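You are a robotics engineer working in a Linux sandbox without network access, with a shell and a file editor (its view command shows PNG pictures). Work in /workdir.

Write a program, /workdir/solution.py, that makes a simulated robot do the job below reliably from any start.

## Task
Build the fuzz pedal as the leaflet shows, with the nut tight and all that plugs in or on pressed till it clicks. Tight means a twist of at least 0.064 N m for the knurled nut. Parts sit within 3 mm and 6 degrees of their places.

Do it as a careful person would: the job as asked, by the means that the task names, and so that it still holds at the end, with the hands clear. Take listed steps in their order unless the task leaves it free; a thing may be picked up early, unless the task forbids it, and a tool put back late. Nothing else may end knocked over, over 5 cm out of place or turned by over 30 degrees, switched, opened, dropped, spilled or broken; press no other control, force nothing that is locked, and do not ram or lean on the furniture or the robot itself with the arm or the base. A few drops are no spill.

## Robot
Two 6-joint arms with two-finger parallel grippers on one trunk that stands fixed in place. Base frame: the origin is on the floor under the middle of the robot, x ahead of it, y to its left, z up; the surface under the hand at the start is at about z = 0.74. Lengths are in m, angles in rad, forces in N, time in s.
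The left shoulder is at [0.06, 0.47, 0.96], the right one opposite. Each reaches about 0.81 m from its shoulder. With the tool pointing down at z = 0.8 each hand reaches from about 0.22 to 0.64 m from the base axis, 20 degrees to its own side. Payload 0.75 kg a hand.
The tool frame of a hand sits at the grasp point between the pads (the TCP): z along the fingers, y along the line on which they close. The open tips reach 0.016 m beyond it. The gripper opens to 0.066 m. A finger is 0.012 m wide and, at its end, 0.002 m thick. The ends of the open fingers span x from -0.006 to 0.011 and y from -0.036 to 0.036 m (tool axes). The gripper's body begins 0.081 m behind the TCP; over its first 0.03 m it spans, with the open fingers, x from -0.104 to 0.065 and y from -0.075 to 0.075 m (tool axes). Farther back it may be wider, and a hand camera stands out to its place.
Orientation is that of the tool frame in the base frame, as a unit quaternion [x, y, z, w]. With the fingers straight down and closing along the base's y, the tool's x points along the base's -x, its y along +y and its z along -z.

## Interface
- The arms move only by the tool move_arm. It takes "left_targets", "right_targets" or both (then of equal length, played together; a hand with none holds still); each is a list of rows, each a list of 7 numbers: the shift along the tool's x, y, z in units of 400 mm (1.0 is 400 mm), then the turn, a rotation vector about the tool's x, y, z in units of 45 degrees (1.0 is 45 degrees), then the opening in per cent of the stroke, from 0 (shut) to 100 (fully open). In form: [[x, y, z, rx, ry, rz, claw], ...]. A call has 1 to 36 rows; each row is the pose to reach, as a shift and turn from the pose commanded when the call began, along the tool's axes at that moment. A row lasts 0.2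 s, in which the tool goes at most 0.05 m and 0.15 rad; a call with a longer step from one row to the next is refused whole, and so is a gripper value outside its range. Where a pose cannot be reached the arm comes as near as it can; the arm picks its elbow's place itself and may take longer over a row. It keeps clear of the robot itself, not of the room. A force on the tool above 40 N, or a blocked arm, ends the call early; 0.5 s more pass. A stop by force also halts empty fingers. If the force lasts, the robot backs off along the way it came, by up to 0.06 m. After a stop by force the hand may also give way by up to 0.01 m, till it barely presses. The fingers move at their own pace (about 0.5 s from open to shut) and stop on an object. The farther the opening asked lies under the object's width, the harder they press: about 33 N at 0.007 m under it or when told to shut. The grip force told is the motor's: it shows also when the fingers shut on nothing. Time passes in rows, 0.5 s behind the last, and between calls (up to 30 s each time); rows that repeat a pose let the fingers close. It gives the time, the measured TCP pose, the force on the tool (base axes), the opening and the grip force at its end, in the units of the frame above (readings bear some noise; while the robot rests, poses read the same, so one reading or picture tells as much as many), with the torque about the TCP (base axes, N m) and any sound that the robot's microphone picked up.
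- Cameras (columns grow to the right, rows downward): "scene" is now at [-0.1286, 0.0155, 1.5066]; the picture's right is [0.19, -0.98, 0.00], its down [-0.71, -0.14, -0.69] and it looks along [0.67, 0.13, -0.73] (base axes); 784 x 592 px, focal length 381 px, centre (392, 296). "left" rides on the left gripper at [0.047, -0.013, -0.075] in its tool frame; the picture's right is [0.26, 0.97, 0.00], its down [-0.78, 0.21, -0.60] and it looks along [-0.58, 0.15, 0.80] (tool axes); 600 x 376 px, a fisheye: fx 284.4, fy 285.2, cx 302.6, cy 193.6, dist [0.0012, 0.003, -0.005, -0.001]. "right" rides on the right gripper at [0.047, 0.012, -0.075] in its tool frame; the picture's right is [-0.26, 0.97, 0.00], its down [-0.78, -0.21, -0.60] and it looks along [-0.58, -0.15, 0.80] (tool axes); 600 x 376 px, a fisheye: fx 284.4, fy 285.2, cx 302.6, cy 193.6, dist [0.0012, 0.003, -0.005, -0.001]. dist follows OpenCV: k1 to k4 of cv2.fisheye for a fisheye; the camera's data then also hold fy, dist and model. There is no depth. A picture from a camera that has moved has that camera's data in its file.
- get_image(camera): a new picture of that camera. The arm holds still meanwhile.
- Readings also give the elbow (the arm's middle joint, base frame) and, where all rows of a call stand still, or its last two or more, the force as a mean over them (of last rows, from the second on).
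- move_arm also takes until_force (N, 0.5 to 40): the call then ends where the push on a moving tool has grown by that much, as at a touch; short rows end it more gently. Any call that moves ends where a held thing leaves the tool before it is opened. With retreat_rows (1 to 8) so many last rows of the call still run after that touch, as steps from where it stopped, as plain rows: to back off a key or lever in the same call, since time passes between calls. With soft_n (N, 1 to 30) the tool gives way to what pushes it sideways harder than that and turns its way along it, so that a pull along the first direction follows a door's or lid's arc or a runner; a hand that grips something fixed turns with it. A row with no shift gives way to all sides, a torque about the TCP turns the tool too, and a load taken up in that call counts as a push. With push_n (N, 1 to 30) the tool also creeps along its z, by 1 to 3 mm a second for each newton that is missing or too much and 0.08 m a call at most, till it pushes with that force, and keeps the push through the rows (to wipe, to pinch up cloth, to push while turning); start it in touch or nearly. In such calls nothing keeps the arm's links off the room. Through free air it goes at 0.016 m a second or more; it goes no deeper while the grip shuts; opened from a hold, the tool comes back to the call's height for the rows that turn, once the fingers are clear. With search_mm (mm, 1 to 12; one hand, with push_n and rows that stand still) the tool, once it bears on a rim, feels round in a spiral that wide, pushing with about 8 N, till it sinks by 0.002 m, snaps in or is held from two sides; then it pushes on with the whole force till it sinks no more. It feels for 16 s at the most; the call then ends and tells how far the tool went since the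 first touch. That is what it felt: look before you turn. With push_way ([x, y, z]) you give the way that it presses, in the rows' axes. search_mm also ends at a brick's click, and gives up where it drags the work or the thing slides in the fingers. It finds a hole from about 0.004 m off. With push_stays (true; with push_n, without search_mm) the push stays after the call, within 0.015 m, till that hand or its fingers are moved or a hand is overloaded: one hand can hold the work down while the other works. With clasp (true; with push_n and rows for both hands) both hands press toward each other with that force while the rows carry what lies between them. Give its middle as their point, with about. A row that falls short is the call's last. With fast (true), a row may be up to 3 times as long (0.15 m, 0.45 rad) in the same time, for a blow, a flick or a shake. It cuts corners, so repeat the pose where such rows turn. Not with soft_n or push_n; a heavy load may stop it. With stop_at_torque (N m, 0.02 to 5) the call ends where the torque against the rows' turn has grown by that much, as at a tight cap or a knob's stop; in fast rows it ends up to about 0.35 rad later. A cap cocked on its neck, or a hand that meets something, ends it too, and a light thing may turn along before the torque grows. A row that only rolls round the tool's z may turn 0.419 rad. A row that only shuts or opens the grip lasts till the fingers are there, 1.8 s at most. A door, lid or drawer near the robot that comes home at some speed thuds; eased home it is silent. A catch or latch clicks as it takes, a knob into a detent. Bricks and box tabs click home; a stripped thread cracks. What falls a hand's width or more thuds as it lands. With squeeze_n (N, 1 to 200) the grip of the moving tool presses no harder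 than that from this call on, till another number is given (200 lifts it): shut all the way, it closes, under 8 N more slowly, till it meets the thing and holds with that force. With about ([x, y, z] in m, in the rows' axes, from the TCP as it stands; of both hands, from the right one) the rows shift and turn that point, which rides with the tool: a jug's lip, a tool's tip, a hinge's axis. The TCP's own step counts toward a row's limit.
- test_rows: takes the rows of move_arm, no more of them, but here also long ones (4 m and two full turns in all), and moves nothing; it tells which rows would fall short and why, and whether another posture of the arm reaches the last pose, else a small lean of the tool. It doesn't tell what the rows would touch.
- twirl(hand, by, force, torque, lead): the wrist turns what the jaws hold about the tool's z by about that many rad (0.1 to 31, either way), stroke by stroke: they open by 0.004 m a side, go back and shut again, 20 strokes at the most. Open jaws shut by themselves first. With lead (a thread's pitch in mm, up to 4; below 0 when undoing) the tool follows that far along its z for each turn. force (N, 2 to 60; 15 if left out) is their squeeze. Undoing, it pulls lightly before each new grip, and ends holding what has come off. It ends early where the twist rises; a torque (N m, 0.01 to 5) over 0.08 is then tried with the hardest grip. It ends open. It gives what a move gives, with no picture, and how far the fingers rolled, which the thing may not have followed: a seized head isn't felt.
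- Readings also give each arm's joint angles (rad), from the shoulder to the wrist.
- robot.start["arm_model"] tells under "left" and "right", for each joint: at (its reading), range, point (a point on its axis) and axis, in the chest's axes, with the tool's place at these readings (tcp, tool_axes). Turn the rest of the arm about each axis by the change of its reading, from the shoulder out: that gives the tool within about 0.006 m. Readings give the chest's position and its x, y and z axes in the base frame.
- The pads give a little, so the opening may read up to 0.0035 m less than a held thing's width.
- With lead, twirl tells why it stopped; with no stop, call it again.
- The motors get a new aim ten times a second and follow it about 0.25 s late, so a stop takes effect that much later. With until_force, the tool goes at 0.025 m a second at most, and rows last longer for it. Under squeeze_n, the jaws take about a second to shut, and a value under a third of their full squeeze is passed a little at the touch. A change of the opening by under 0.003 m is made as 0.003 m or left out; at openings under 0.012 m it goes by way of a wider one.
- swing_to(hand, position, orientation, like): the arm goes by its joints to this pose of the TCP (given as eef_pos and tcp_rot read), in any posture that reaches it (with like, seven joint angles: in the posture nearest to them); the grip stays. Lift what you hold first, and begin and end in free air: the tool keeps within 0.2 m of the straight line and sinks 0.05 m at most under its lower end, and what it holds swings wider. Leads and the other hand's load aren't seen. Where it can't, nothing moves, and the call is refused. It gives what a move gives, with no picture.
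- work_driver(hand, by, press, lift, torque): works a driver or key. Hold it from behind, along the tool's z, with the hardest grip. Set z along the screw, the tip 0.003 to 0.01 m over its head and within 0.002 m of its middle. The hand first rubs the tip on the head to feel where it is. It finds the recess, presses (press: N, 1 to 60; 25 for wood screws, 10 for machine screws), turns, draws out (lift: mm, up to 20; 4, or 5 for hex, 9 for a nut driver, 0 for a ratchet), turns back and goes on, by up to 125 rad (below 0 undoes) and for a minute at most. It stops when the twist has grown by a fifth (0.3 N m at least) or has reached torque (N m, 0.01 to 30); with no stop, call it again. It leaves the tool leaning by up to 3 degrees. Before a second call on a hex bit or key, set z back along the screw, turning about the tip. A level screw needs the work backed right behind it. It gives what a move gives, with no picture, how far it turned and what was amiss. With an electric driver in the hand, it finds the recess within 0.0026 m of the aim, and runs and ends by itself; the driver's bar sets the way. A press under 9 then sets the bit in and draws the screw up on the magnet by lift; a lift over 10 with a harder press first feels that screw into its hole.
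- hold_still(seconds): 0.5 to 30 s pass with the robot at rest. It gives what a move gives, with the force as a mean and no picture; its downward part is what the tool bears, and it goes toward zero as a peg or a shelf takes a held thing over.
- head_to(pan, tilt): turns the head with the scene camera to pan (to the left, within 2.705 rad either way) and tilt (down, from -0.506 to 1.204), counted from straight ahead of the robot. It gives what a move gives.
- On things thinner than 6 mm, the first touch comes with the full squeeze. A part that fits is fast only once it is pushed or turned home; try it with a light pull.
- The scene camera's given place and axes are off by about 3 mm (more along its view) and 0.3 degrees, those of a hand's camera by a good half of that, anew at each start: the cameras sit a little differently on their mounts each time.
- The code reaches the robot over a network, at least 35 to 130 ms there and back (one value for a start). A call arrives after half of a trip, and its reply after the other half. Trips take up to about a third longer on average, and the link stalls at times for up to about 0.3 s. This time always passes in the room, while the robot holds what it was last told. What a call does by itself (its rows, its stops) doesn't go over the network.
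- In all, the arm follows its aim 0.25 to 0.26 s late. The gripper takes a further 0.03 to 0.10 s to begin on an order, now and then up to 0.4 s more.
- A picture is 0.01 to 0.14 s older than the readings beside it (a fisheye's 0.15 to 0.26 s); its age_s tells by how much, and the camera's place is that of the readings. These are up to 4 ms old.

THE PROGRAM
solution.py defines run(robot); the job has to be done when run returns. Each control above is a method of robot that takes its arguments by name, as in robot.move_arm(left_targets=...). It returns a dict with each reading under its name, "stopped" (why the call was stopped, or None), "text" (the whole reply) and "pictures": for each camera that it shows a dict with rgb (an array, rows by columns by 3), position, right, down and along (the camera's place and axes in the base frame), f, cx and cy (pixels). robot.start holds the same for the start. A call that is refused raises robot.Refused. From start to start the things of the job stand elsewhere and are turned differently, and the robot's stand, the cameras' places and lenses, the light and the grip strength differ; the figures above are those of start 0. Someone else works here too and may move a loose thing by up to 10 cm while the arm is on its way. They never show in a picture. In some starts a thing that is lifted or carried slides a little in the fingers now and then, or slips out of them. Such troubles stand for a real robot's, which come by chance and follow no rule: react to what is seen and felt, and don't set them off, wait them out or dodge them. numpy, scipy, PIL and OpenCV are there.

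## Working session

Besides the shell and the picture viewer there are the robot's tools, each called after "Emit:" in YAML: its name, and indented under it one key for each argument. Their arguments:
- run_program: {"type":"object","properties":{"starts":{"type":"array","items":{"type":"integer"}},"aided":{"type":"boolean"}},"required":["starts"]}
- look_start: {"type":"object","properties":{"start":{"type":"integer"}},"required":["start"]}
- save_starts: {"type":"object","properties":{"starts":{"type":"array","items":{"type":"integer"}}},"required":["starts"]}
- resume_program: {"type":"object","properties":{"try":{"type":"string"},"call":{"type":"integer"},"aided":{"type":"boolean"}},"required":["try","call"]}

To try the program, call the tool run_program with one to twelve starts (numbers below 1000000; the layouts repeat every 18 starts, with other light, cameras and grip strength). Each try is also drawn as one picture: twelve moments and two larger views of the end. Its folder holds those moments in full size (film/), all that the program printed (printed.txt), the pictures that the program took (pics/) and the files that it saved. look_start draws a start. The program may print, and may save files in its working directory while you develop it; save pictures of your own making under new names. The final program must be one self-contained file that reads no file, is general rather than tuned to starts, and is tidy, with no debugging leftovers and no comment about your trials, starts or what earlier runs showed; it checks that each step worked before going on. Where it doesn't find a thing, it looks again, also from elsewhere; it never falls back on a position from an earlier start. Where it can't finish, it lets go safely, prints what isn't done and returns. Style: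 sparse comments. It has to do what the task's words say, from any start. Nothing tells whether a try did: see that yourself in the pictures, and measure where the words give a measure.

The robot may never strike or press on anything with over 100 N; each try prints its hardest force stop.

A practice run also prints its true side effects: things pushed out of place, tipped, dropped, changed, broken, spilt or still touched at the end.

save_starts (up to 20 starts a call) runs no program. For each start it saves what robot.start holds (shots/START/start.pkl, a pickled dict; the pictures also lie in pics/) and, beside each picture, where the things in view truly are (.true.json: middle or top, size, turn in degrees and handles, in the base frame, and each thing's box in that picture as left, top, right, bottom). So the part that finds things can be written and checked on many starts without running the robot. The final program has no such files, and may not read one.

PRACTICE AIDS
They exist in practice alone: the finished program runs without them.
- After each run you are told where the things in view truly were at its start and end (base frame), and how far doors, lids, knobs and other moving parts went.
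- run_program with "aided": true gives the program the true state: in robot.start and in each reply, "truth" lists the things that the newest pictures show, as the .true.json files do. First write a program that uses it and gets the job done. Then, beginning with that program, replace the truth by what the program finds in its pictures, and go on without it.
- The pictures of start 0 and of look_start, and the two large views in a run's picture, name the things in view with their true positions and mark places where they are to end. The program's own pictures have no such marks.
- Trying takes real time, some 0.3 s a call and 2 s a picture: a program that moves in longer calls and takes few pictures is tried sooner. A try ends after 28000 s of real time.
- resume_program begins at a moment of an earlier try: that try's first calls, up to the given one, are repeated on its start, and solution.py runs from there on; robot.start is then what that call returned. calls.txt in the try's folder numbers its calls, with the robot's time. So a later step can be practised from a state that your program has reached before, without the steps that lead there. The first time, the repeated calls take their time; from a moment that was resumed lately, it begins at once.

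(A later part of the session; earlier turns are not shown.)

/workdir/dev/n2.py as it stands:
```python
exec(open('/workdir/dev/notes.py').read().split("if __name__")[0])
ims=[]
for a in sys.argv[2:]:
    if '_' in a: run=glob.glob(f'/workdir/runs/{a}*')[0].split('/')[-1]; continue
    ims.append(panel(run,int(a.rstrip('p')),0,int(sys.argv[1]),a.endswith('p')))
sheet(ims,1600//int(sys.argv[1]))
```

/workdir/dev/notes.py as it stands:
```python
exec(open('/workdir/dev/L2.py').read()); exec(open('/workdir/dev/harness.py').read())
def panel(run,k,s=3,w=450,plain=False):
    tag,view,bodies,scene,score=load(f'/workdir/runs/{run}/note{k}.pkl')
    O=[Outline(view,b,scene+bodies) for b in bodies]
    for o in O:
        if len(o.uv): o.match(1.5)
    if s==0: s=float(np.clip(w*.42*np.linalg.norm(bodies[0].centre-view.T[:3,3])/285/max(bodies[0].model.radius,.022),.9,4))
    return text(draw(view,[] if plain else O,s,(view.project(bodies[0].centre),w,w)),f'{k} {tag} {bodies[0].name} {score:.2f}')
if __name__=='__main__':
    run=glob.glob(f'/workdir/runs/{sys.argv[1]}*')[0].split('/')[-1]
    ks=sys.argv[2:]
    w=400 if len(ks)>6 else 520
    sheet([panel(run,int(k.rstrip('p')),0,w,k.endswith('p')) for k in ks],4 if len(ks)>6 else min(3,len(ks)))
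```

Emit:
run_program:
  starts: [72,73,74,75,76,77,78,79,80,81,82,83]

```text
start 72: the program ran to its end; ended at 1600 s after 963 calls; force stops 0; side effects: none; picture: runs/059_start72/film.png
truly, at the start (base frame, m): pedal base middle [0.441, 0.007, 0.75], turned -79.0 degrees; pedal cover middle [0.431, -0.1, 0.755], turned -86.0 degrees; switch washer middle [0.564, -0.158, 0.754], turned -86.0 degrees; circuit board middle [0.467, 0.1, 0.756], turned -98.0 degrees; pedal battery middle [0.597, 0.282, 0.748], turned -66.0 degrees; transistor middle [0.553, 0.138, 0.745], turned -74.0 degrees; transistor middle [0.325, 0.175, 0.745], turned 33.0 degrees; white jack socket middle [0.444, 0.162, 0.747], turned -116.0 degrees; black jack socket middle [0.609, 0.182, 0.747], turned -76.0 degrees; red potentiometer middle [0.49, 0.297, 0.748], turned 168.0 degrees; yellow potentiometer middle [0.601, 0.013, 0.748], turned -77.0 degrees; blue potentiometer middle [0.442, 0.202, 0.748], turned 172.0 degrees; foot switch middle [0.288, 0.092, 0.748], turned 58.0 degrees; knurled nut middle [0.436, -0.19, 0.744], turned -104.0 degrees; red knob middle [0.567, -0.034, 0.748], turned 116.0 degrees; yellow knob middle [0.386, -0.247, 0.748], turned 43.0 degrees
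truly, at the end (base frame, m): pedal base middle [0.351, 0.051, 0.75], turned 180.0 degrees; pedal cover middle [0.351, 0.051, 0.76], turned 180.0 degrees; switch washer middle [0.352, 0.073, 0.776], turned -63.0 degrees; knurled nut middle [0.352, 0.073, 0.782], turned 77.0 degrees; red knob middle [0.365, -0.003, 0.785], turned 179.0 degrees; yellow knob middle [0.338, -0.003, 0.785], turned 179.0 degrees; blue knob middle [0.351, 0.021, 0.785], turned -180.0 degrees; switch topper middle [0.352, 0.073, 0.797], turned 40.0 degrees; thumb nut middle [0.424, 0.652, 0.906], turned -90.0 degrees; black block middle [0.409, -0.413, 0.795], turned -90.0 degrees; red block middle [0.337, -0.485, 0.783], turned -86.0 degrees; teal block middle [0.409, -0.485, 0.77], turned -94.0 degrees; yellow block middle [0.337, -0.413, 0.758], turned -89.0 degrees; red block middle [0.481, -0.413, 0.783], turned -92.0 degrees; scrap tray middle [0.377, 0.492, 0.755], turned -90.0 degrees; blown valve middle [0.517, 0.471, 0.786], turned -90.0 degrees
fitted 17 unlatched 0 pops 4 tight True real 1373

start 73: the program ran to its end; ended at 1602 s after 922 calls; force stops 0; side effects: none; picture: runs/059_start73/film.png
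truly, at the start (base frame, m): pedal base middle [0.369, -0.064, 0.75], turned -90.0 degrees; pedal cover middle [0.392, -0.198, 0.755], turned -90.0 degrees; switch washer middle [0.466, -0.275, 0.754], turned -110.0 degrees; circuit board middle [0.406, 0.058, 0.756], turned -73.0 degrees; pedal battery middle [0.333, 0.248, 0.748], turned -78.0 degrees; transistor middle [0.3, 0.181, 0.745], turned 29.0 degrees; transistor middle [0.249, -0.018, 0.745], turned -103.0 degrees; white jack socket middle [0.241, 0.078, 0.747], turned -86.0 degrees; black jack socket middle [0.499, -0.073, 0.747], turned 12.0 degrees; red potentiometer middle [0.431, 0.159, 0.748], turned 116.0 degrees; yellow potentiometer middle [0.572, 0.145, 0.748], turned 90.0 degrees; blue potentiometer middle [0.475, 0.24, 0.748], turned 72.0 degrees; foot switch middle [0.54, -0.125, 0.748], turned -112.0 degrees; knurled nut middle [0.529, 0.062, 0.744], turned 125.0 degrees; red knob middle [0.404, -0.264, 0.748], turned -80.0 degrees; yellow knob middle [0.557, -0.187, 0.748], turned 92.0 degrees
truly, at the end (base frame, m): pedal base middle [0.368, -0.062, 0.75], turned -91.0 degrees; pedal cover middle [0.368, -0.062, 0.76], turned -91.0 degrees; switch washer middle [0.346, -0.062, 0.776], turned -66.0 degrees; black jack socket middle [0.373, -0.078, 0.764], turned -92.0 degrees; red potentiometer middle [0.422, -0.05, 0.773], turned -2.0 degrees; yellow potentiometer middle [0.421, -0.077, 0.773], turned 179.0 degrees; blue potentiometer middle [0.398, -0.063, 0.773], turned 180.0 degrees; foot switch middle [0.346, -0.062, 0.777], turned 89.0 degrees; knurled nut middle [0.346, -0.062, 0.782], turned 153.0 degrees; red knob middle [0.422, -0.05, 0.785], turned -91.0 degrees; yellow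 knob middle [0.421, -0.077, 0.785], turned -91.0 degrees; blue knob middle [0.398, -0.063, 0.785], turned -91.0 degrees; switch topper middle [0.346, -0.062, 0.797], turned -86.0 degrees; thumb nut middle [0.374, 0.552, 0.906], turned -90.0 degrees; guard cage middle [0.374, 0.62, 0.857], turned -90.0 degrees; thumb nut middle [0.374, 0.688, 0.906], turned -90.0 degrees
fitted 17 unlatched 0 pops 4 tight True real 1378

start 74: the program ran to its end; ended at 1504 s after 925 calls; force stops 0; side effects: none; picture: runs/059_start74/film.png
truly, at the start (base frame, m): pedal base middle [0.41, 0.088, 0.75], turned -97.0 degrees; pedal cover middle [0.442, 0.002, 0.755], turned -90.0 degrees; switch washer middle [0.517, -0.076, 0.754], turned -85.0 degrees; circuit board middle [0.442, 0.218, 0.756], turned -90.0 degrees; pedal battery middle [0.295, 0.263, 0.748], turned 41.0 degrees; transistor middle [0.649, 0.382, 0.745], turned -173.0 degrees; transistor middle [0.481, 0.151, 0.745], turned 4.0 degrees; white jack socket middle [0.523, 0.165, 0.747], turned 28.0 degrees; black jack socket middle [0.562, 0.289, 0.747], turned 143.0 degrees; red potentiometer middle [0.53, 0.107, 0.748], turned 93.0 degrees; yellow potentiometer middle [0.333, 0.191, 0.748], turned -122.0 degrees; blue potentiometer middle [0.575, 0.236, 0.748], turned 140.0 degrees; foot switch middle [0.273, 0.123, 0.748], turned -126.0 degrees; knurled nut middle [0.572, 0.168, 0.744], turned 102.0 degrees; red knob middle [0.399, -0.09, 0.748], turned -148.0 degrees; yellow knob middle [0.584, -0.048, 0.748], turned 79.0 degrees
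truly, at the end (base frame, m): pedal base middle [0.325, 0.059, 0.75], turned -16.0 degrees; pedal cover middle [0.325, 0.059, 0.76], turned -16.0 degrees; switch washer middle [0.32, 0.037, 0.776], turned -17.0 degrees; knurled nut middle [0.32, 0.038, 0.782], turned 38.0 degrees; red knob middle [0.326, 0.115, 0.785], turned -15.0 degrees; yellow knob middle [0.352, 0.108, 0.785], turned -17.0 degrees; blue knob middle [0.333, 0.088, 0.785], turned -15.0 degrees; switch topper middle [0.32, 0.038, 0.797], turned 47.0 degrees; red block middle [0.337, -0.385, 0.783], turned -86.0 degrees; teal block middle [0.409, -0.385, 0.77], turned -94.0 degrees; black block middle [0.409, -0.313, 0.795], turned -90.0 degrees; diffuser board middle [0.454, -0.54, 0.762], turned -90.0 degrees; blown valve middle [0.517, 0.571, 0.786], turned -90.0 degrees; thumb nut middle [0.424, 0.752, 0.906], turned -90.0 degrees; scrap tray middle [0.377, 0.592, 0.755], turned -90.0 degrees; yellow block middle [0.337, -0.313, 0.758], turned -89.0 degrees
fitted 17 unlatched 0 pops 4 tight True real 1236

start 75: the program ran to its end; ended at 1463 s after 916 calls; force stops 0; side effects: none; picture: runs/059_start75/film.png
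truly, at the start (base frame, m): pedal base middle [0.354, -0.371, 0.75], turned -85.0 degrees; pedal cover middle [0.442, -0.117, 0.755], turned 133.0 degrees; switch washer middle [0.566, -0.172, 0.754], turned -71.0 degrees; circuit board middle [0.505, 0.053, 0.756], turned -94.0 degrees; pedal battery middle [0.392, 0.145, 0.748], turned 130.0 degrees; transistor middle [0.34, -0.127, 0.745], turned 99.0 degrees; white jack socket middle [0.363, 0.044, 0.747], turned 169.0 degrees; black jack socket middle [0.385, 0.232, 0.747], turned 30.0 degrees; red potentiometer middle [0.468, 0.168, 0.748], turned -31.0 degrees; yellow potentiometer middle [0.292, 0.158, 0.748], turned -163.0 degrees; blue potentiometer middle [0.292, -0.12, 0.748], turned -71.0 degrees; foot switch middle [0.53, 0.183, 0.748], turned 77.0 degrees; knurled nut middle [0.532, -0.354, 0.744], turned 118.0 degrees; red knob middle [0.464, -0.351, 0.748], turned -158.0 degrees; yellow knob middle [0.53, -0.259, 0.748], turned -102.0 degrees; blue knob middle [0.296, -0.034, 0.748], turned -179.0 degrees
truly, at the end (base frame, m): pedal base middle [0.307, 0.05, 0.75], turned -180.0 degrees; pedal cover middle [0.307, 0.05, 0.76], turned -180.0 degrees; switch washer middle [0.308, 0.072, 0.776], turned 1.0 degrees; red potentiometer middle [0.32, -0.004, 0.773], turned 89.0 degrees; yellow potentiometer middle [0.293, -0.004, 0.773], turned -1.0 degrees; blue potentiometer middle [0.307, 0.02, 0.773], turned 89.0 degrees; foot switch middle [0.308, 0.072, 0.777], turned -3.0 degrees; knurled nut middle [0.308, 0.072, 0.782], turned -69.0 degrees; red knob middle [0.32, -0.004, 0.785], turned -180.0 degrees; yellow knob middle [0.293, -0.004, 0.785], turned 179.0 degrees; blue knob middle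 [0.307, 0.02, 0.785], turned -180.0 degrees; switch topper middle [0.308, 0.072, 0.797], turned -78.0 degrees; thumb nut middle [0.424, 0.552, 0.906], turned -90.0 degrees; guard cage middle [0.424, 0.62, 0.857], turned -90.0 degrees; black block middle [0.409, -0.513, 0.795], turned -90.0 degrees; thumb nut middle [0.424, 0.688, 0.906], turned -90.0 degrees
fitted 17 unlatched 0 pops 6 tight True real 1290

start 76: the program ran to its end; ended at 1663 s after 1027 calls; force stops 0; side effects: none; picture: runs/059_start76/film.png
truly, at the start (base frame, m): pedal base middle [0.444, -0.066, 0.75], turned -94.0 degrees; pedal cover middle [0.417, -0.171, 0.755], turned -89.0 degrees; switch washer middle [0.54, -0.268, 0.754], turned -100.0 degrees; circuit board middle [0.462, 0.056, 0.756], turned -85.0 degrees; pedal battery middle [0.605, -0.072, 0.748], turned 92.0 degrees; transistor middle [0.592, 0.132, 0.745], turned -162.0 degrees; white jack socket middle [0.268, 0.071, 0.747], turned -168.0 degrees; black jack socket middle [0.459, 0.243, 0.747], turned 159.0 degrees; red potentiometer middle [0.297, -0.09, 0.748], turned 66.0 degrees; yellow potentiometer middle [0.493, 0.128, 0.748], turned -91.0 degrees; blue potentiometer middle [0.352, 0.189, 0.748], turned 126.0 degrees; foot switch middle [0.599, -0.142, 0.748], turned 2.0 degrees; knurled nut middle [0.296, -0.204, 0.744], turned 69.0 degrees; red knob middle [0.385, -0.284, 0.748], turned -82.0 degrees; yellow knob middle [0.433, -0.271, 0.748], turned -145.0 degrees; blue knob middle [0.333, -0.274, 0.748], turned 135.0 degrees
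truly, at the end (base frame, m): pedal base middle [0.343, -0.014, 0.75], turned -152.0 degrees; pedal cover middle [0.343, -0.013, 0.76], turned -152.0 degrees; switch washer middle [0.332, 0.005, 0.776], turned -25.0 degrees; circuit board middle [0.35, -0.028, 0.757], turned -152.0 degrees; black jack socket middle [0.332, -0.027, 0.764], turned -153.0 degrees; red potentiometer middle [0.38, -0.055, 0.773], turned 118.0 degrees; yellow potentiometer middle [0.356, -0.068, 0.773], turned 27.0 degrees; blue potentiometer middle [0.357, -0.04, 0.773], turned 28.0 degrees; knurled nut middle [0.333, 0.006, 0.782], turned -26.0 degrees; red knob middle [0.38, -0.055, 0.785], turned -152.0 degrees; yellow knob middle [0.356, -0.068, 0.785], turned -154.0 degrees; blue knob middle [0.357, -0.04, 0.785], turned -152.0 degrees; switch topper middle [0.333, 0.006, 0.797], turned 1.0 degrees; thumb nut middle [0.424, 0.552, 0.906], turned -90.0 degrees; guard cage middle [0.424, 0.62, 0.857], turned -90.0 degrees; thumb nut middle [0.424, 0.688, 0.906], turned -90.0 degrees
fitted 17 unlatched 0 pops 2 tight True real 1448

start 77: the program ran to its end; ended at 1495 s after 969 calls; force stops 0; side effects: none; picture: runs/059_start77/film.png
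truly, at the start (base frame, m): pedal base middle [0.379, 0.014, 0.75], turned -96.0 degrees; pedal cover middle [0.445, -0.077, 0.755], turned -91.0 degrees; switch washer middle [0.438, -0.179, 0.754], turned -89.0 degrees; circuit board middle [0.545, 0.091, 0.756], turned -67.0 degrees; pedal battery middle [0.426, 0.26, 0.748], turned 15.0 degrees; transistor middle [0.322, 0.18, 0.745], turned -62.0 degrees; transistor middle [0.599, 0.197, 0.745], turned -103.0 degrees; white jack socket middle [0.379, 0.161, 0.747], turned -46.0 degrees; black jack socket middle [0.539, 0.163, 0.747], turned -26.0 degrees; red potentiometer middle [0.346, -0.068, 0.748], turned -90.0 degrees; yellow potentiometer middle [0.269, 0.165, 0.748], turned -26.0 degrees; blue potentiometer middle [0.455, 0.367, 0.748], turned -1.0 degrees; foot switch middle [0.416, 0.153, 0.748], turned 92.0 degrees; knurled nut middle [0.574, -0.144, 0.744], turned -28.0 degrees; red knob middle [0.548, 0.02, 0.748], turned -177.0 degrees; yellow knob middle [0.381, -0.144, 0.748], turned 34.0 degrees
truly, at the end (base frame, m): pedal base middle [0.353, 0.054, 0.75], turned -137.0 degrees; pedal cover middle [0.353, 0.054, 0.76], turned -137.0 degrees; switch washer middle [0.339, 0.071, 0.776], turned 13.0 degrees; black jack socket middle [0.345, 0.039, 0.764], turned -137.0 degrees; knurled nut middle [0.338, 0.07, 0.782], turned 17.0 degrees; red knob middle [0.4, 0.024, 0.785], turned -136.0 degrees; yellow knob middle [0.38, 0.005, 0.785], turned -137.0 degrees; blue knob middle [0.373, 0.032, 0.785], turned -138.0 degrees; switch topper middle [0.338, 0.07, 0.797], turned -133.0 degrees; thumb nut middle [0.424, 0.652, 0.906], turned -90.0 degrees; black block middle [0.409, -0.413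, 0.795], turned -90.0 degrees; red block middle [0.337, -0.485, 0.783], turned -86.0 degrees; teal block middle [0.409, -0.485, 0.77], turned -94.0 degrees; yellow block middle [0.337, -0.413, 0.758], turned -89.0 degrees; red block middle [0.481, -0.413, 0.783], turned -92.0 degrees; blown valve middle [0.517, 0.471, 0.786], turned -90.0 degrees
fitted 17 unlatched 0 pops 5 tight True real 1280

start 78: the program ran to its end; ended at 1856 s after 1161 calls; force stops 0; side effects: none; picture: runs/059_start78/film.png
truly, at the start (base frame, m): pedal base middle [0.636, -0.188, 0.75], turned -180.0 degrees; pedal cover middle [0.579, -0.025, 0.755], turned -84.0 degrees; switch washer middle [0.554, -0.27, 0.754], turned -65.0 degrees; circuit board middle [0.529, 0.101, 0.756], turned -93.0 degrees; pedal battery middle [0.439, -0.08, 0.748], turned -71.0 degrees; transistor middle [0.44, 0.075, 0.745], turned -123.0 degrees; transistor middle [0.384, 0.252, 0.745], turned 56.0 degrees; white jack socket middle [0.437, 0.025, 0.747], turned 33.0 degrees; black jack socket middle [0.35, 0.031, 0.747], turned 53.0 degrees; red potentiometer middle [0.64, 0.053, 0.748], turned -13.0 degrees; yellow potentiometer middle [0.315, 0.199, 0.748], turned 81.0 degrees; blue potentiometer middle [0.35, 0.137, 0.748], turned 101.0 degrees; foot switch middle [0.575, 0.234, 0.748], turned -30.0 degrees; knurled nut middle [0.59, -0.328, 0.744], turned -137.0 degrees; red knob middle [0.373, -0.267, 0.748], turned -121.0 degrees; yellow knob middle [0.391, -0.214, 0.748], turned -141.0 degrees
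truly, at the end (base frame, m): pedal base middle [0.368, 0.105, 0.75], turned -150.0 degrees; pedal cover middle [0.369, 0.104, 0.76], turned -150.0 degrees; switch washer middle [0.358, 0.123, 0.776], turned -64.0 degrees; knurled nut middle [0.358, 0.124, 0.782], turned -43.0 degrees; red knob middle [0.407, 0.064, 0.785], turned -151.0 degrees; yellow knob middle [0.384, 0.051, 0.785], turned -150.0 degrees; blue knob middle [0.383, 0.079, 0.785], turned -150.0 degrees; switch topper middle [0.358, 0.124, 0.797], turned -156.0 degrees; thumb nut middle [0.474, 0.602, 0.906], turned -90.0 degrees; black block middle [0.459, -0.463, 0.795], turned -90.0 degrees; red block middle [0.387, -0.535, 0.783], turned -86.0 degrees; guard cage middle [0.474, 0.67, 0.857], turned -90.0 degrees; yellow block middle [0.387, -0.463, 0.758], turned -89.0 degrees; teal block middle [0.459, -0.535, 0.77], turned -94.0 degrees; valve shield middle [0.474, 0.67, 0.838], turned -90.0 degrees; scrap tray middle [0.427, 0.442, 0.755], turned -90.0 degrees
fitted 17 unlatched 0 pops 6 tight True real 1566

start 79: the program ran to its end; ended at 1691 s after 1031 calls; force stops 0; side effects: none; picture: runs/059_start79/film.png
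truly, at the start (base frame, m): pedal base middle [0.527, -0.155, 0.75], turned 91.0 degrees; pedal cover middle [0.357, -0.318, 0.755], turned -174.0 degrees; switch washer middle [0.602, -0.27, 0.754], turned -125.0 degrees; circuit board middle [0.478, -0.051, 0.756], turned -60.0 degrees; pedal battery middle [0.557, 0.059, 0.748], turned -82.0 degrees; transistor middle [0.616, -0.014, 0.745], turned 66.0 degrees; transistor middle [0.305, 0.074, 0.745], turned 136.0 degrees; white jack socket middle [0.381, -0.15, 0.747], turned -171.0 degrees; black jack socket middle [0.379, 0.108, 0.747], turned 40.0 degrees; red potentiometer middle [0.582, -0.072, 0.748], turned 47.0 degrees; yellow potentiometer middle [0.376, -0.023, 0.748], turned -106.0 degrees; blue potentiometer middle [0.686, 0.151, 0.748], turned -22.0 degrees; foot switch middle [0.535, 0.134, 0.748], turned -146.0 degrees; knurled nut middle [0.463, -0.336, 0.744], turned -46.0 degrees; red knob middle [0.427, -0.285, 0.748], turned 125.0 degrees; yellow knob middle [0.434, -0.382, 0.748], turned -13.0 degrees
truly, at the end (base frame, m): pedal base middle [0.326, -0.031, 0.75], turned -179.0 degrees; pedal cover middle [0.326, -0.031, 0.76], turned -179.0 degrees; switch washer middle [0.326, -0.009, 0.776], turned -28.0 degrees; circuit board middle [0.326, -0.047, 0.757], turned -179.0 degrees; pedal battery middle [0.325, 0.023, 0.757], turned -179.0 degrees; transistor middle [0.307, -0.01, 0.763], turned 2.0 degrees; transistor middle [0.344, -0.009, 0.763], turned 179.0 degrees; white jack socket middle [0.342, -0.037, 0.764], turned -179.0 degrees; red potentiometer middle [0.341, -0.085, 0.773], turned 91.0 degrees; yellow potentiometer middle [0.314, -0.086, 0.773], turned -88.0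 degrees; blue potentiometer middle [0.327, -0.061, 0.773], turned 92.0 degrees; foot switch middle [0.326, -0.009, 0.777], turned -179.0 degrees; knurled nut middle [0.326, -0.009, 0.782], turned -74.0 degrees; red knob middle [0.341, -0.085, 0.785], turned -179.0 degrees; yellow knob middle [0.314, -0.086, 0.785], turned -178.0 degrees; blue knob middle [0.327, -0.061, 0.785], turned -179.0 degrees
fitted 17 unlatched 0 pops 5 tight True real 1408

start 80: the program ran to its end; ended at 1477 s after 902 calls; force stops 0; side effects: none; picture: runs/059_start80/film.png
truly, at the start (base frame, m): pedal base middle [0.429, -0.166, 0.75], turned 93.0 degrees; pedal cover middle [0.458, -0.442, 0.755], turned 81.0 degrees; switch washer middle [0.525, -0.248, 0.754], turned -68.0 degrees; circuit board middle [0.391, -0.085, 0.756], turned -92.0 degrees; pedal battery middle [0.294, 0.145, 0.748], turned 37.0 degrees; transistor middle [0.487, 0.118, 0.745], turned -163.0 degrees; transistor middle [0.373, 0.033, 0.745], turned 119.0 degrees; white jack socket middle [0.421, 0.156, 0.747], turned 137.0 degrees; black jack socket middle [0.253, 0.056, 0.747], turned -95.0 degrees; red potentiometer middle [0.376, 0.123, 0.748], turned 81.0 degrees; yellow potentiometer middle [0.479, -0.009, 0.748], turned 22.0 degrees; blue potentiometer middle [0.543, -0.132, 0.748], turned -129.0 degrees; foot switch middle [0.431, 0.045, 0.748], turned 96.0 degrees; knurled nut middle [0.369, -0.36, 0.744], turned 112.0 degrees; red knob middle [0.392, -0.312, 0.748], turned 56.0 degrees; yellow knob middle [0.606, -0.41, 0.748], turned 111.0 degrees
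truly, at the end (base frame, m): pedal base middle [0.304, 0.033, 0.75], turned 1.0 degrees; pedal cover middle [0.304, 0.033, 0.76], turned 1.0 degrees; switch washer middle [0.305, 0.01, 0.776], turned -131.0 degrees; red potentiometer middle [0.289, 0.086, 0.773], turned -89.0 degrees; yellow potentiometer middle [0.316, 0.087, 0.773], turned -89.0 degrees; blue potentiometer middle [0.303, 0.063, 0.773], turned -89.0 degrees; knurled nut middle [0.304, 0.011, 0.782], turned -47.0 degrees; red knob middle [0.289, 0.086, 0.785], turned 1.0 degrees; yellow knob middle [0.316, 0.087, 0.785], turned 3.0 degrees; blue knob middle [0.303, 0.063, 0.785], turned 1.0 degrees; switch topper middle [0.304, 0.011, 0.797], turned -87.0 degrees; thumb nut middle [0.374, 0.502, 0.906], turned -90.0 degrees; guard cage middle [0.374, 0.57, 0.857], turned -90.0 degrees; valve shield middle [0.374, 0.57, 0.838], turned -90.0 degrees; black block middle [0.359, -0.563, 0.795], turned -90.0 degrees; red block middle [0.431, -0.563, 0.783], turned -92.0 degrees
fitted 17 unlatched 0 pops 2 tight True real 1267

start 81: the program ran to its end; ended at 1482 s after 930 calls; force stops 0; side effects: none; picture: runs/059_start81/film.png
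truly, at the start (base frame, m): pedal base middle [0.439, -0.051, 0.75], turned -20.0 degrees; pedal cover middle [0.312, -0.186, 0.755], turned 13.0 degrees; switch washer middle [0.531, -0.216, 0.754], turned -108.0 degrees; circuit board middle [0.473, 0.121, 0.756], turned -108.0 degrees; pedal battery middle [0.513, 0.208, 0.748], turned -96.0 degrees; transistor middle [0.325, 0.168, 0.745], turned -15.0 degrees; transistor middle [0.323, 0.057, 0.745], turned -142.0 degrees; white jack socket middle [0.297, 0.269, 0.747], turned 59.0 degrees; black jack socket middle [0.478, 0.282, 0.747], turned 77.0 degrees; red potentiometer middle [0.58, -0.113, 0.748], turned 82.0 degrees; yellow potentiometer middle [0.391, 0.202, 0.748], turned 154.0 degrees; blue potentiometer middle [0.443, 0.357, 0.748], turned -85.0 degrees; foot switch middle [0.567, 0.066, 0.748], turned -128.0 degrees; knurled nut middle [0.522, -0.05, 0.744], turned 97.0 degrees; red knob middle [0.399, -0.173, 0.748], turned 110.0 degrees; yellow knob middle [0.394, -0.243, 0.748], turned -1.0 degrees
truly, at the end (base frame, m): pedal base middle [0.372, -0.058, 0.75], turned 76.0 degrees; pedal cover middle [0.372, -0.058, 0.76], turned 76.0 degrees; switch washer middle [0.394, -0.064, 0.776], turned 108.0 degrees; circuit board middle [0.357, -0.054, 0.757], turned 76.0 degrees; transistor middle [0.398, -0.046, 0.763], turned -11.0 degrees; transistor middle [0.389, -0.081, 0.763], turned -11.0 degrees; white jack socket middle [0.363, -0.072, 0.764], turned 75.0 degrees; black jack socket middle [0.37, -0.041, 0.764], turned 75.0 degrees; foot switch middle [0.394, -0.064, 0.777], turned 75.0 degrees; knurled nut middle [0.394, -0.064, 0.782], turned -158.0 degrees; red knob middle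 [0.317, -0.058, 0.785], turned 75.0 degrees; yellow knob middle [0.323, -0.032, 0.785], turned 76.0 degrees; blue knob middle [0.343, -0.051, 0.785], turned 75.0 degrees; switch topper middle [0.394, -0.064, 0.797], turned -7.0 degrees; thumb nut middle [0.424, 0.652, 0.906], turned -90.0 degrees; black block middle [0.409, -0.413, 0.795], turned -90.0 degrees
fitted 17 unlatched 0 pops 4 tight True real 1287

start 82: the program ran to its end; ended at 2017 s after 1296 calls; force stops 0; side effects: none; picture: runs/059_start82/film.png
truly, at the start (base frame, m): pedal base middle [0.392, -0.04, 0.75], turned -90.0 degrees; pedal cover middle [0.351, -0.206, 0.755], turned -176.0 degrees; switch washer middle [0.434, -0.156, 0.754], turned -111.0 degrees; circuit board middle [0.423, 0.036, 0.756], turned -86.0 degrees; pedal battery middle [0.427, 0.113, 0.748], turned 63.0 degrees; transistor middle [0.405, 0.175, 0.745], turned 64.0 degrees; transistor middle [0.306, 0.049, 0.745], turned -13.0 degrees; white jack socket middle [0.561, -0.073, 0.747], turned 174.0 degrees; black jack socket middle [0.531, 0.113, 0.747], turned 71.0 degrees; red potentiometer middle [0.27, 0.142, 0.748], turned 105.0 degrees; yellow potentiometer middle [0.504, -0.102, 0.748], turned -27.0 degrees; blue potentiometer middle [0.36, 0.183, 0.748], turned 95.0 degrees; foot switch middle [0.556, 0.259, 0.748], turned -46.0 degrees; knurled nut middle [0.58, -0.234, 0.744], turned 133.0 degrees; red knob middle [0.277, -0.063, 0.748], turned -2.0 degrees; yellow knob middle [0.507, -0.17, 0.748], turned -77.0 degrees
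truly, at the end (base frame, m): pedal base middle [0.322, -0.044, 0.75], turned -165.0 degrees; pedal cover middle [0.351, -0.206, 0.755], turned -176.0 degrees; switch washer middle [0.434, -0.156, 0.754], turned -111.0 degrees; circuit board middle [0.326, -0.059, 0.757], turned -166.0 degrees; pedal battery middle [0.308, 0.009, 0.757], turned -166.0 degrees; transistor middle [0.421, -0.071, 0.747], turned 147.0 degrees; transistor middle [0.306, 0.049, 0.745], turned -13.0 degrees; white jack socket middle [0.561, -0.073, 0.747], turned 174.0 degrees; black jack socket middle [0.531, 0.113, 0.747], turned 71.0 degrees; red potentiometer middle [0.27, 0.142, 0.748], turned 105.0 degrees; yellow potentiometer middle [0.504, -0.102, 0.748], turned -27.0 degrees; blue potentiometer middle [0.36, 0.183, 0.748], turned 95.0 degrees; foot switch middle [0.556, 0.259, 0.748], turned -46.0 degrees; knurled nut middle [0.58, -0.234, 0.744], turned 133.0 degrees; red knob middle [0.277, -0.063, 0.748], turned -2.0 degrees; yellow knob middle [0.507, -0.17, 0.748], turned -77.0 degrees
Not done fitting the transistor 1 keeps failing
fitted 2 unlatched 0 pops 0 tight False real 1618

start 83: the program ran to its end; ended at 1808 s after 1089 calls; force stops 36, the hardest at 57 N; side effects: none; picture: runs/059_start83/film.png
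truly, at the start (base frame, m): pedal base middle [0.444, 0.069, 0.75], turned 65.0 degrees; pedal cover middle [0.49, -0.043, 0.755], turned -92.0 degrees; switch washer middle [0.654, -0.075, 0.754], turned -96.0 degrees; circuit board middle [0.49, 0.185, 0.756], turned -94.0 degrees; pedal battery middle [0.359, -0.046, 0.748], turned -26.0 degrees; transistor middle [0.354, 0.279, 0.745], turned -67.0 degrees; transistor middle [0.536, 0.271, 0.745], turned -79.0 degrees; white jack socket middle [0.588, 0.247, 0.747], turned -34.0 degrees; black jack socket middle [0.648, 0.264, 0.747], turned -84.0 degrees; red potentiometer middle [0.603, 0.141, 0.748], turned 67.0 degrees; yellow potentiometer middle [0.569, 0.335, 0.748], turned 158.0 degrees; blue potentiometer middle [0.372, 0.232, 0.748], turned -127.0 degrees; foot switch middle [0.318, 0.184, 0.748], turned -169.0 degrees; knurled nut middle [0.645, 0.051, 0.744], turned -124.0 degrees; red knob middle [0.622, -0.236, 0.748], turned -59.0 degrees; yellow knob middle [0.596, -0.004, 0.748], turned -65.0 degrees
truly, at the end (base frame, m): pedal base middle [0.354, -0.007, 0.75], turned 177.0 degrees; pedal cover middle [0.355, -0.007, 0.76], turned 177.0 degrees; switch washer middle [0.355, 0.015, 0.776], turned -2.0 degrees; red potentiometer middle [0.365, -0.061, 0.773], turned 86.0 degrees; yellow potentiometer middle [0.338, -0.06, 0.773], turned 87.0 degrees; blue potentiometer middle [0.353, -0.037, 0.773], turned 86.0 degrees; foot switch middle [0.356, 0.015, 0.778], turned -3.0 degrees; knurled nut middle [0.356, 0.015, 0.783], turned 161.0 degrees; yellow knob middle [0.596, -0.004, 0.748], turned -65.0 degrees; blue knob middle [0.362, -0.174, 0.748], turned -131.0 degrees; switch topper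 middle [0.35, 0.049, 0.781], turned 19.0 degrees; red block middle [0.387, -0.435, 0.783], turned -86.0 degrees; thumb nut middle [0.474, 0.702, 0.906], turned -90.0 degrees; black block middle [0.459, -0.363, 0.795], turned -90.0 degrees; scrap tray middle [0.427, 0.542, 0.755], turned -90.0 degrees; teal block middle [0.459, -0.435, 0.77], turned -94.0 degrees
Not done fitting the cap keeps failing
fitted 13 unlatched 1 pops 3 tight True real 1519
```

```bash
cd /workdir; python3 dev/sm.py 059 | cut -c1-700; awk '/===== cap/{f=1} f' runs/059_start83/log.txt | cut -c1-190 | head -50
```

```text
059_start72 pre:?Tp | battery:T [stopped in row 3 (left hand): held t] ?TEs | tr1:TpTpTS [transistor 1 sits badly in finge] p?TEs | tr2:TpTEs | bjack:[black jack is not where it was] ?TpTEs | bpot:TpTEs | ypot:TpTpTEs | rpot:TpTpTEs | switch:TpTEs | cover:T [stopped in row 3 (right hand): held ] ?TE | washer:TE | nut:TEPsPsP!s! 6.0 0.14,0.16,0.15,0.11,0.18 | cap:TEPss | rknob:Tp [red knob needs another grasp] TEs
059_start73 pre:? | tr1:TpTEs | tr2:TpTpTEs | wjack:TpTE [white jack does not go home] p?TEs | bpot:TpTpTEs | ypot:TpTpTEs | rpot:TpTEs | switch:TpTEs | cover:TE | washer:TE | nut:TEPsPsPsP!s! 6.0 0.2,0.16,0.18,0.19 | rknob:[red knob is not where it was] ?TEs
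059_start74 pre:Tp | tr1:TpTEs | tr2:Tp [transistor 2 is not where it was] ?TpTEs | bpot:TpTEs | ypot:[yellow pot is not where it was] ?TpTEs | rpot:TpTEs | switch:TpTpTEs | cover:TE | washer:TE | nut:TEPsPsPsP(chk 0.26)!s! 6.0 0.11,0.14,0.13,0.16,0.17 | cap:TpTEEs | yknob:TpTEEs | rknob:TpTEs
059_start75 pre:T [stopped in row 20 (right hand): held] ? | board:TEEs | tr1:TpTEs | tr2:TpTEs | bpot:TpTEs | ypot:TpTpTEs | rpot:TpTEs | switch:TpTpTEs | cover:TE | washer:TEP!s! | nut:TEPsPsPsP!s! 6.0 0.17,0.15,0.22,0.14 | yknob:TEEs | rknob:TEEPfss
059_start76 pre:[base is not where it was] ?Tp | battery:TpTEs | board:T [board sits badly in fingers] p?TEEfs | tr1:TpTE [transistor 1 does not go home] p?TEs | tr2:TpTEs | bpot:TpTpTEs | ypot:TpTpTEs | rpot:[red pot needs another grasp] TpTEs | switch:TpTpTEs | cover:TEEE | washer:TE | nut:TE(chk 0.24)P!s! 5.25 0.06,0.08,0.06,-0.01,0.1 | cap:TEEPfs!s!
059_start77 pre:Tp | battery:[battery is not where it was] ?TEs | board:TEEfs | tr1:TpTEs | tr2:TpTpTEs | bpot:TpTpTEs | ypot:TpTEs | rpot:TpTEs | switch:TpTEs | cover:TpTEEE | washer:TE | nut:TEPsPsPsPs! 6.0 0.12,0.1,0.18,0.2,0.18 | cap:TEPss | bknob:TEEfs | yknob:TEEs | rknob:TpTEs
059_start78 pre:TpTp | battery:TpTEs | tr1:TpTpTEs | tr2:TpTpTEs | bpot:TpTEs | ypot:TpTpTEs | rpot:TpTpTEs | switch:TpTpTEs | cover:TpTEEEEES [cover sits badly in fingers] p?TEE | washer:TE | nut:TpTEPsPsPsP!s! 6.0 0.09,0.1,0.21,0.17,0.19 | cap:TpTEEPfs!s! | bknob:TEEfs@-4 | rknob:TpTEEsP!s!
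059_start79 pre:Tp | battery:TpTEs | board:TEEfEEs | tr1:TpTpT [stopped in row 3 (right hand): held ] ?TEs | tr2:TpTpTE [transistor 2 does not go home] p?TEs | bpot:TpTpTEs | ypot:TpTpTEs | rpot:TpTpTE [red pot does not go home] p?TEs | switch:TpTEs | cover:TE | washer:TE | nut:TE(chk 0.15)PsPsPsP!s! 6.0 0.07,0.12,0.18,0.19,0.18 | cap:TEPss | bknob:TEEfs | yknob:TEEfs | rknob:TEEs
059_start80 pre:T [stopped in row 3 (right hand): held ] ?Tp | board:TEEfs | tr1:TpTEs | tr2:TpTEEs | bjack:TpTEs | bpot:TpTEs | ypot:TpTpTEs | rpot:TpTEs | switch:TpTEs | cover:TE | washer:TE | nut:TEP!s! 6.0 0.14,0.12,0.2,0.14,0.24 | cap:TE!s! | bknob:TEEPss | yknob:TpTEs@17
059_start81 pre:Tp | battery:TpTEs | board:TEEfs | tr1:TpTEs | tr2:TpTEs | wjack:TpTEs | bpot:TpTEs | ypot:TpTEs | rpot:TpTpTEs | switch:TpTpTEs | cover:TE | washer:TE | nut:TEPsPsPsPs! 6.0 0.1,0.11,0.08,0.16,0.21 | bknob:@-14 | yknob:@3 | rknob:TEEs
059_start82 pre:Tp | board:TEEfs | tr1:TpTpTE [transistor 1 does not go home] p?TE*p?TSE [transistor 1 does not go home] p?TSE*p?TE [transistor 1 does not go home] p?TE*p?TE [transistor 1 does not go home] p?TE*p?TE [transistor 1 does not go home] p?TE*p?TE [transistor 1 does not go home] p?TE*p?TE [transistor 1 does not go home] p?TEE*p?TE [transistor 1 does not go home] p?TSE*p?TE [transistor 1 does not go home] p?TE*p?TE [transistor 1 does not go home] p?TE*p?TE [transistor 1 does not go home] p?TE*p?TSE [transistor 1 does not go home] p?TE*p?TE [transistor 1 does not go home] p?TSE*p?TSE [transistor 1 does not go home] p?TE*p?TE [transistor 1 does not go home] p?TE*p?TE [transistor 1 doe
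059_start83 pre:Tp | battery:T [stopped in row 7 (left hand): held t] ?T*?TSEs | tr1:TpTEs | tr2:TpTE [transistor 2 does not go home] p?TEs | bjack:TpTEs | bpot:TpTEs | ypot:TpTpTEs | rpot:TpTpTEs | switch:TpTpTEs | cover:TpTE | washer:TEE | nut:TpTEPsPs! 6.0 0.1,0.16,0.2,0.16,0.17 | cap:TpTEEfP [cap does not go home]  [stopped in row 5 (left hand): force ] ** [stopped in row 6 (left hand): force ] ****************************** [Not done: fitting the cap keeps failing. Still to fit: cap, blue knob,]
===== cap
  note 183 locate cap score 0.62 d [-0.26  0.3   0.24] [0. 0. 0.]
straddle [ 0.07 -0.76  0.05]
take right cap miss [ 1.83 -0.88  1.35] tilt 7
gap 0.0206 0.021 23.7 miss [ 1.83 -0.88  1.35]
  note 184 inspect True cap score 0.58 d [1.92 0.22 0.01] [-0.05  0.55 -0.34]
      unmoved 0.52 0.52
  note 185 inspect True cap score 0.52 d [-0.02 -0.06 -0.02] [-0.14  0.28 -0.01]
put [-1.87 -3.53 -1.82] [-0.7  1.   1.2] tilt 7
let go 0.0316 0.0
  note 186 locate cap score 0.68 d [ 2.    2.36 -0.02] [0. 0. 0.]
straddle [0.64 1.34 0.56]
take left cap miss [ 1.67 -0.1   1.21] tilt 0
gap 0.0206 0.021 23.7 miss [ 1.67 -0.1   1.21]
  note 187 inspect True cap score 0.55 d [-1.03 -0.27  0.04] [-0.14 -0.09 -0.03]
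      unmoved 0.38 0.38
  note 188 inspect True cap score 0.38 d [-0.02 -0.04  0.01] [0.   0.12 0.  ]
  note 189 sight base score 0.59 d [ 0.28 -0.23  0.06] [0.3  0.33 0.24]
      load on pedal [ 2.6   1.63 20.46  0.28  0.22  0.1 ]
      unmoved 0.45 0.45
  note 190 inspect True cap score 0.45 d [0.03 0.   0.03] [-0.02  0.2   0.02]
  note 191 sight base score 0.58 d [-0.28  0.42 -0.09] [-0.06  0.2  -0.02]
      load on pedal [-0.35  0.85 14.15 -0.11 -0.45 -0.57]
ABOVE [ 0.83 -0.1   8.95]
ENTER 2.5 [ 1.92 -0.37  7.4 ] [1.1 1.2 7.8]
      unmoved 0.3 0.47
  note 192 inspect True cap score 0.47 d [0.71 0.01 0.01] [-0.03 -0.11  0.12]
  note 193 sight base score 0.59 d [ 0.03 -0.44  0.28] [-0.29  0.08 -0.15]
      load on pedal [-0.41  0.03 22.29 -0.26 -0.29  0.06]
      unmoved 0.28 0.41
  note 194 inspect True cap score 0.41 d [0.71 0.07 0.03] [-0.02 -0.23  0.06]
  note 195 sight base score 0.58 d [ 0.05  0.25 -0.57] [ 0.45 -0.3   0.14]
      load on pedal [ 1.22 -0.22 15.11  0.56  0.64  0.29]
AGAIN [ 1.35 -1.35  9.44]
      unmoved 0.23 0.43
  note 196 inspect True cap score 0.43 d [0.71 0.06 0.03] [-0.09 -0.3   0.11]
  note 197 sight base score 0.59 d [0.13 0.02 0.31] [ 0.32 -0.06 -0.15]
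      load on pedal [ 0.79  1.24 19.96  0.01  0.09  0.09]
      unmoved 0.25 0.42
  note 198 inspect True cap score 0.42 d [0.69 0.03 0.02] [-0.06 -0.26 -0.13]
  note 199 sight base score 0.55 d [ 0.31  0.06 -0.37] [-0.27 -0.07  0.11]
      load on pedal [-0.32 -0.38 14.58  0.14 -0.03  0.32]
ABOVE [-0.4  -0.02  7.77]
ENTER 2.5 [ 0.46 -0.41  6.4 ] [-2.4  1.6  6.8]
   [933 move_arm] the left tool went since the first touch: [0.0005, -0.0001, -0.0027]
FEEL 6.4 [ 0.61 -0.29  3.45]
PRESS 8 [ 0.78 -0.44  3.03] [ 3.  -2.8 11.1]
PRESS 14 [ 0.46 -0.29  2.86] [ 0.3  0.1 14.8]
PRESS 20 [ 0.74 -0.11  1.93] [ 2.9 -2.7 18.4]
   [938 move_arm] heard: pop
```

```bash
cd /workdir; awk '/===== transistor 1/{f=1} f' runs/059_start82/log.txt | grep -E "note|Trouble|take|put|BAFF|heard|DRAG|gap|up " | cut -c1-130 | head -60
```

```text
  note 19 locate transistor 1 score 0.68 d [ 0.61  1.   -0.08] [-0.56  0.3   0.77]
take left transistor 1 miss [-0.35  0.28 -0.46] tilt 27
gap 0.0088 0.01 33.0 miss [-0.35  0.28 -0.46]
  note 20 inspect True transistor 1 score 0.69 d [-0.45  0.18  0.  ] [-0.05  0.41  0.23]
  note 21 inspect True transistor 1 score 0.60 d [0.1  0.01 0.06] [-0.02  0.35  0.11]
put [-0.71 -0.66  0.08] [-2.   3.1  3. ] tilt 28
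  note 22 locate transistor 1 score 0.65 d [-2.04  1.1  -0.01] [-0.14  0.39  0.95]
take right transistor 1 miss [-1.37 -0.6  -0.08] tilt 35
gap 0.0089 0.01 32.7 miss [-1.37 -0.6  -0.08]
  note 23 inspect True transistor 1 score 0.53 d [ 0.07 -0.08  0.  ] [-0.05  0.18  0.9 ]
  note 24 inspect True transistor 1 score 0.53 d [-0.02 -0.05 -0.  ] [-0.06  0.13  0.11]
put [-0.11 -0.66 -0.26] [-3.1 -3.5  5.1] tilt 43
  note 25 locate transistor 1 score 0.72 d [-2.1  -0.18 -0.  ] [-0.4  -0.18 -1.04]
take right transistor 1 miss [1.69 1.1  2.11] tilt 0
gap 0.0089 0.0088 32.7 miss [1.69 1.1  2.11]
  note 26 inspect True transistor 1 score 0.53 d [-0.87 -0.11 -0.01] [-0.07 -0.18 -0.11]
  note 27 inspect True transistor 1 score 0.34 d [ 0.06 -0.08  0.01] [-0.16 -0.01 -0.04]
  note 28 sight base score 0.29 d [-1.87 -1.5   0.96] [-0.64  0.52 -0.01]
  note 29 inspect True transistor 1 score 0.38 d [-0.03 -0.06 -0.02] [-0.15 -0.03  0.04]
  note 30 sight base score 0.28 d [-0.13  0.31  0.28] [ 0.39 -0.09  0.24]
Trouble with fitting the transistor 1: the transistor 1 does not go home
  note 31 inspect True transistor 1 score 0.49 d [-1.57 -0.22 -0.03] [-0.05  0.19 -2.53]
put [-0.84  0.4   0.41] [-0.1  0.1 -0.1] tilt 1
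  note 32 search transistor 1 score 0.55 d [ 1.61  2.97 -0.03] [0. 0. 0.]
     up [-0.01 -0.01  1.  ] False
  note 33 search transistor 1 score 0.62 d [ 1.66  3.07 -0.05] [0. 0. 0.]
     up [-0.   -0.01  1.  ] False
  note 34 locate transistor 1 score 0.70 d [ 0.09 -0.68 -0.03] [-0.27  0.39 -0.32]
take right transistor 1 miss [ 0.3  -0.64  0.99] tilt 0
gap 0.0077 0.0088 33.2 miss [ 0.3  -0.64  0.99]
  note 35 inspect True transistor 1 score 0.52 d [ 0.5  -0.02  0.02] [-0.01 -0.37 -1.39]
  note 36 inspect True transistor 1 score 0.31 d [-0.    0.01 -0.  ] [ 0.08  0.07 -0.01]
  note 37 sight base score 0.30 d [ 0.13 -0.3   0.11] [ 0.08 -0.02 -0.19]
  note 38 inspect True transistor 1 score 0.29 d [0.03 0.08 0.03] [ 0.1  -0.07  0.06]
  note 39 sight base score 0.27 d [-0.17  0.2  -0.23] [-0.08 -0.08  0.17]
Trouble with fitting the transistor 1: the transistor 1 does not go home
  note 40 inspect True transistor 1 score 0.50 d [ 0.01 -0.02  0.01] [-0.01 -0.14  0.03]
put [-0.61 -1.62  0.13] [-3.3 -3.3  2.6] tilt 0
  note 41 search transistor 1 score 0.63 d [1.26 1.54 0.07] [0. 0. 0.]
     up [0.01 0.01 1.  ] False
  note 42 search transistor 1 score 0.66 d [1.25 1.53 0.12] [0. 0. 0.]
     up [0.01 0.01 1.  ] False
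  note 43 locate transistor 1 score 0.68 d [-0.23 -0.33 -0.03] [-0.41  0.13 -1.78]
take right transistor 1 miss [-0.86 -1.38  0.67] tilt 1
gap 0.0077 0.0088 33.5 miss [-0.86 -1.38  0.67]
  note 44 inspect True transistor 1 score 0.37 d [ 0.95 -0.01  0.03] [ 0.05 -0.32 -1.47]
  note 45 inspect True transistor 1 score 0.36 d [-0.03 -0.02 -0.02] [-0.   -0.01 -0.  ]
  note 46 sight base score 0.28 d [-0.01 -0.07 -0.06] [-0.15 -0.13 -0.07]
  note 47 inspect True transistor 1 score 0.52 d [-0.03  0.1   0.01] [ 0.08 -0.13  0.08]
  note 48 sight base score 0.29 d [ 0.2   0.11 -0.03] [-0.02  0.12  0.02]
  note 49 inspect True transistor 1 score 0.41 d [-0.04  0.11  0.  ] [ 0.16 -0.07  0.02]
  note 50 sight base score 0.28 d [ 0.03 -1.25  0.36] [-0.21  0.21 -0.31]
  note 51 inspect False transistor 1 score 0.43 d [ 0.14 -0.13  4.07] [-1.55 13.    0.55]
  note 52 inspect True transistor 1 score 0.39 d [-0.03  0.07  0.  ] [ 0.17 -0.11 -0.01]
  note 53 inspect True transistor 1 score 0.42 d [-0.04  0.02 -0.01] [ 0.03 -0.04  0.04]
  note 54 sight base score 0.28 d [ 0.19  0.31 -0.46] [-0.04 -0.38  0.02]
  note 55 inspect True transistor 1 score 0.30 d [-0.03 -0.01 -0.01] [-0.04 -0.07  0.03]
  note 56 sight base score 0.29 d [-0.37  0.84  0.08] [0.22 0.03 0.27]
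Trouble with fitting the transistor 1: the transistor 1 does not go home
  note 57 inspect True transistor 1 score 0.56 d [ 0.14 -0.08  0.05] [-0.11 -0.18  0.06]
```

```bash
cd /workdir; export OMP_NUM_THREADS=1; awk '/===== cap/{f=1} f' runs/059_start83/log.txt | cut -c1-330 | sed -n 50,62p; awk '/===== board/{f=1} /===== transistor 1/{f=0} f' runs/059_start82/log.txt | grep -E "note|PRESS|FEEL|heard|ABOVE" | cut -c1-130; python3 dev/n2.py 400 059_start82 17 28 30 30p 059_start83 189 198 198p 199
```

```text
   [938 move_arm] heard: pop
PRESS 26 [ -3.28   0.66 -10.93] [ 6.9 -7.8 15.1]
Trouble with fitting the cap: the cap does not go home
      unmoved 0.05 0.04
   slid? 0.05 0.28 [ -4.2    0.21  -2.49   0.68 -12.42   0.97]
  note 200 inspect False cap score 0.28 d [-4.2   0.21 -2.49] [  0.68 -12.42   0.97]
   [945 move_arm] stops so far: 1, the hardest at 48 N | stopped in row 5 (left hand): the force on the tool passed its limit at 48 N (the readings are from after the stop); the commanded pose is now the measured one
Trouble with fitting the cap: stopped in row 5 (left hand): the force on the tool passed its limit at 48 N (the readings are from after the stop); the commanded pose is now the measured one
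   [946 move_arm] stops so far: 1, the hardest at 48 N
   [947 move_arm] stops so far: 1, the hardest at 48 N
   [948 swing_to] stops so far: 1, the hardest at 48 N
   [949 move_arm] stops so far: 2, the hardest at 48 N | stopped in row 5 (left hand): the force on the tool passed its limit at 41 N (the readings are from after the stop); the commanded pose is now the measured one
Trouble with fitting the cap: stopped in row 5 (left hand): the force on the tool passed its limit at 41 N (the readings are from after the stop); the commanded pose is now the measured one
  note 9 locate board score 0.68 d [1.   0.66 0.56] [-0.37 -0.17  0.08]
  note 10 inspect True board score 0.65 d [-1.06  0.13  0.01] [ 0.42 -0.04  0.04]
  note 11 inspect True board score 0.55 d [ 0.09 -0.02  0.03] [ 0.3  -0.08  0.02]
  note 12 sight base score 0.79 d [-0.02 -1.26 -0.56] [ 0.19  0.26 -0.03]
  note 13 inspect True board score 0.58 d [ 0.1  -0.03  0.01] [ 0.33 -0.08  0.02]
  note 14 sight base score 0.80 d [ 0.32  0.07 -0.05] [-0.14 -0.05 -0.15]
ABOVE [-0.28 -0.46  8.32]
  note 15 inspect True board score 0.54 d [ 0.1  -0.02  0.02] [ 0.33 -0.1   0.01]
  note 16 sight base score 0.68 d [ 0.71 -0.08 -0.04] [0.17 0.3  1.2 ]
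  note 17 inspect True board score 0.57 d [ 0.1  -0.05 -0.01] [ 0.35 -0.11  0.02]
  note 18 sight base score 0.75 d [-0.19  0.06 -0.26] [-0.09 -0.05 -0.71]
ABOVE [-0.18  0.59  7.48]
FEEL 6.9 [-1.59  2.33  3.3 ]
PRESS 8 [-1.4   2.28  2.79] [ 1.  -2.3 11.2]
PRESS 14 [-1.5   2.48  2.49] [ 1.2 -1.7 14.9]
   [130 move_arm] heard: snap
PRESS 20 [-1.73  1.89  1.79] [ 2.6 -5.4 19.3]
```

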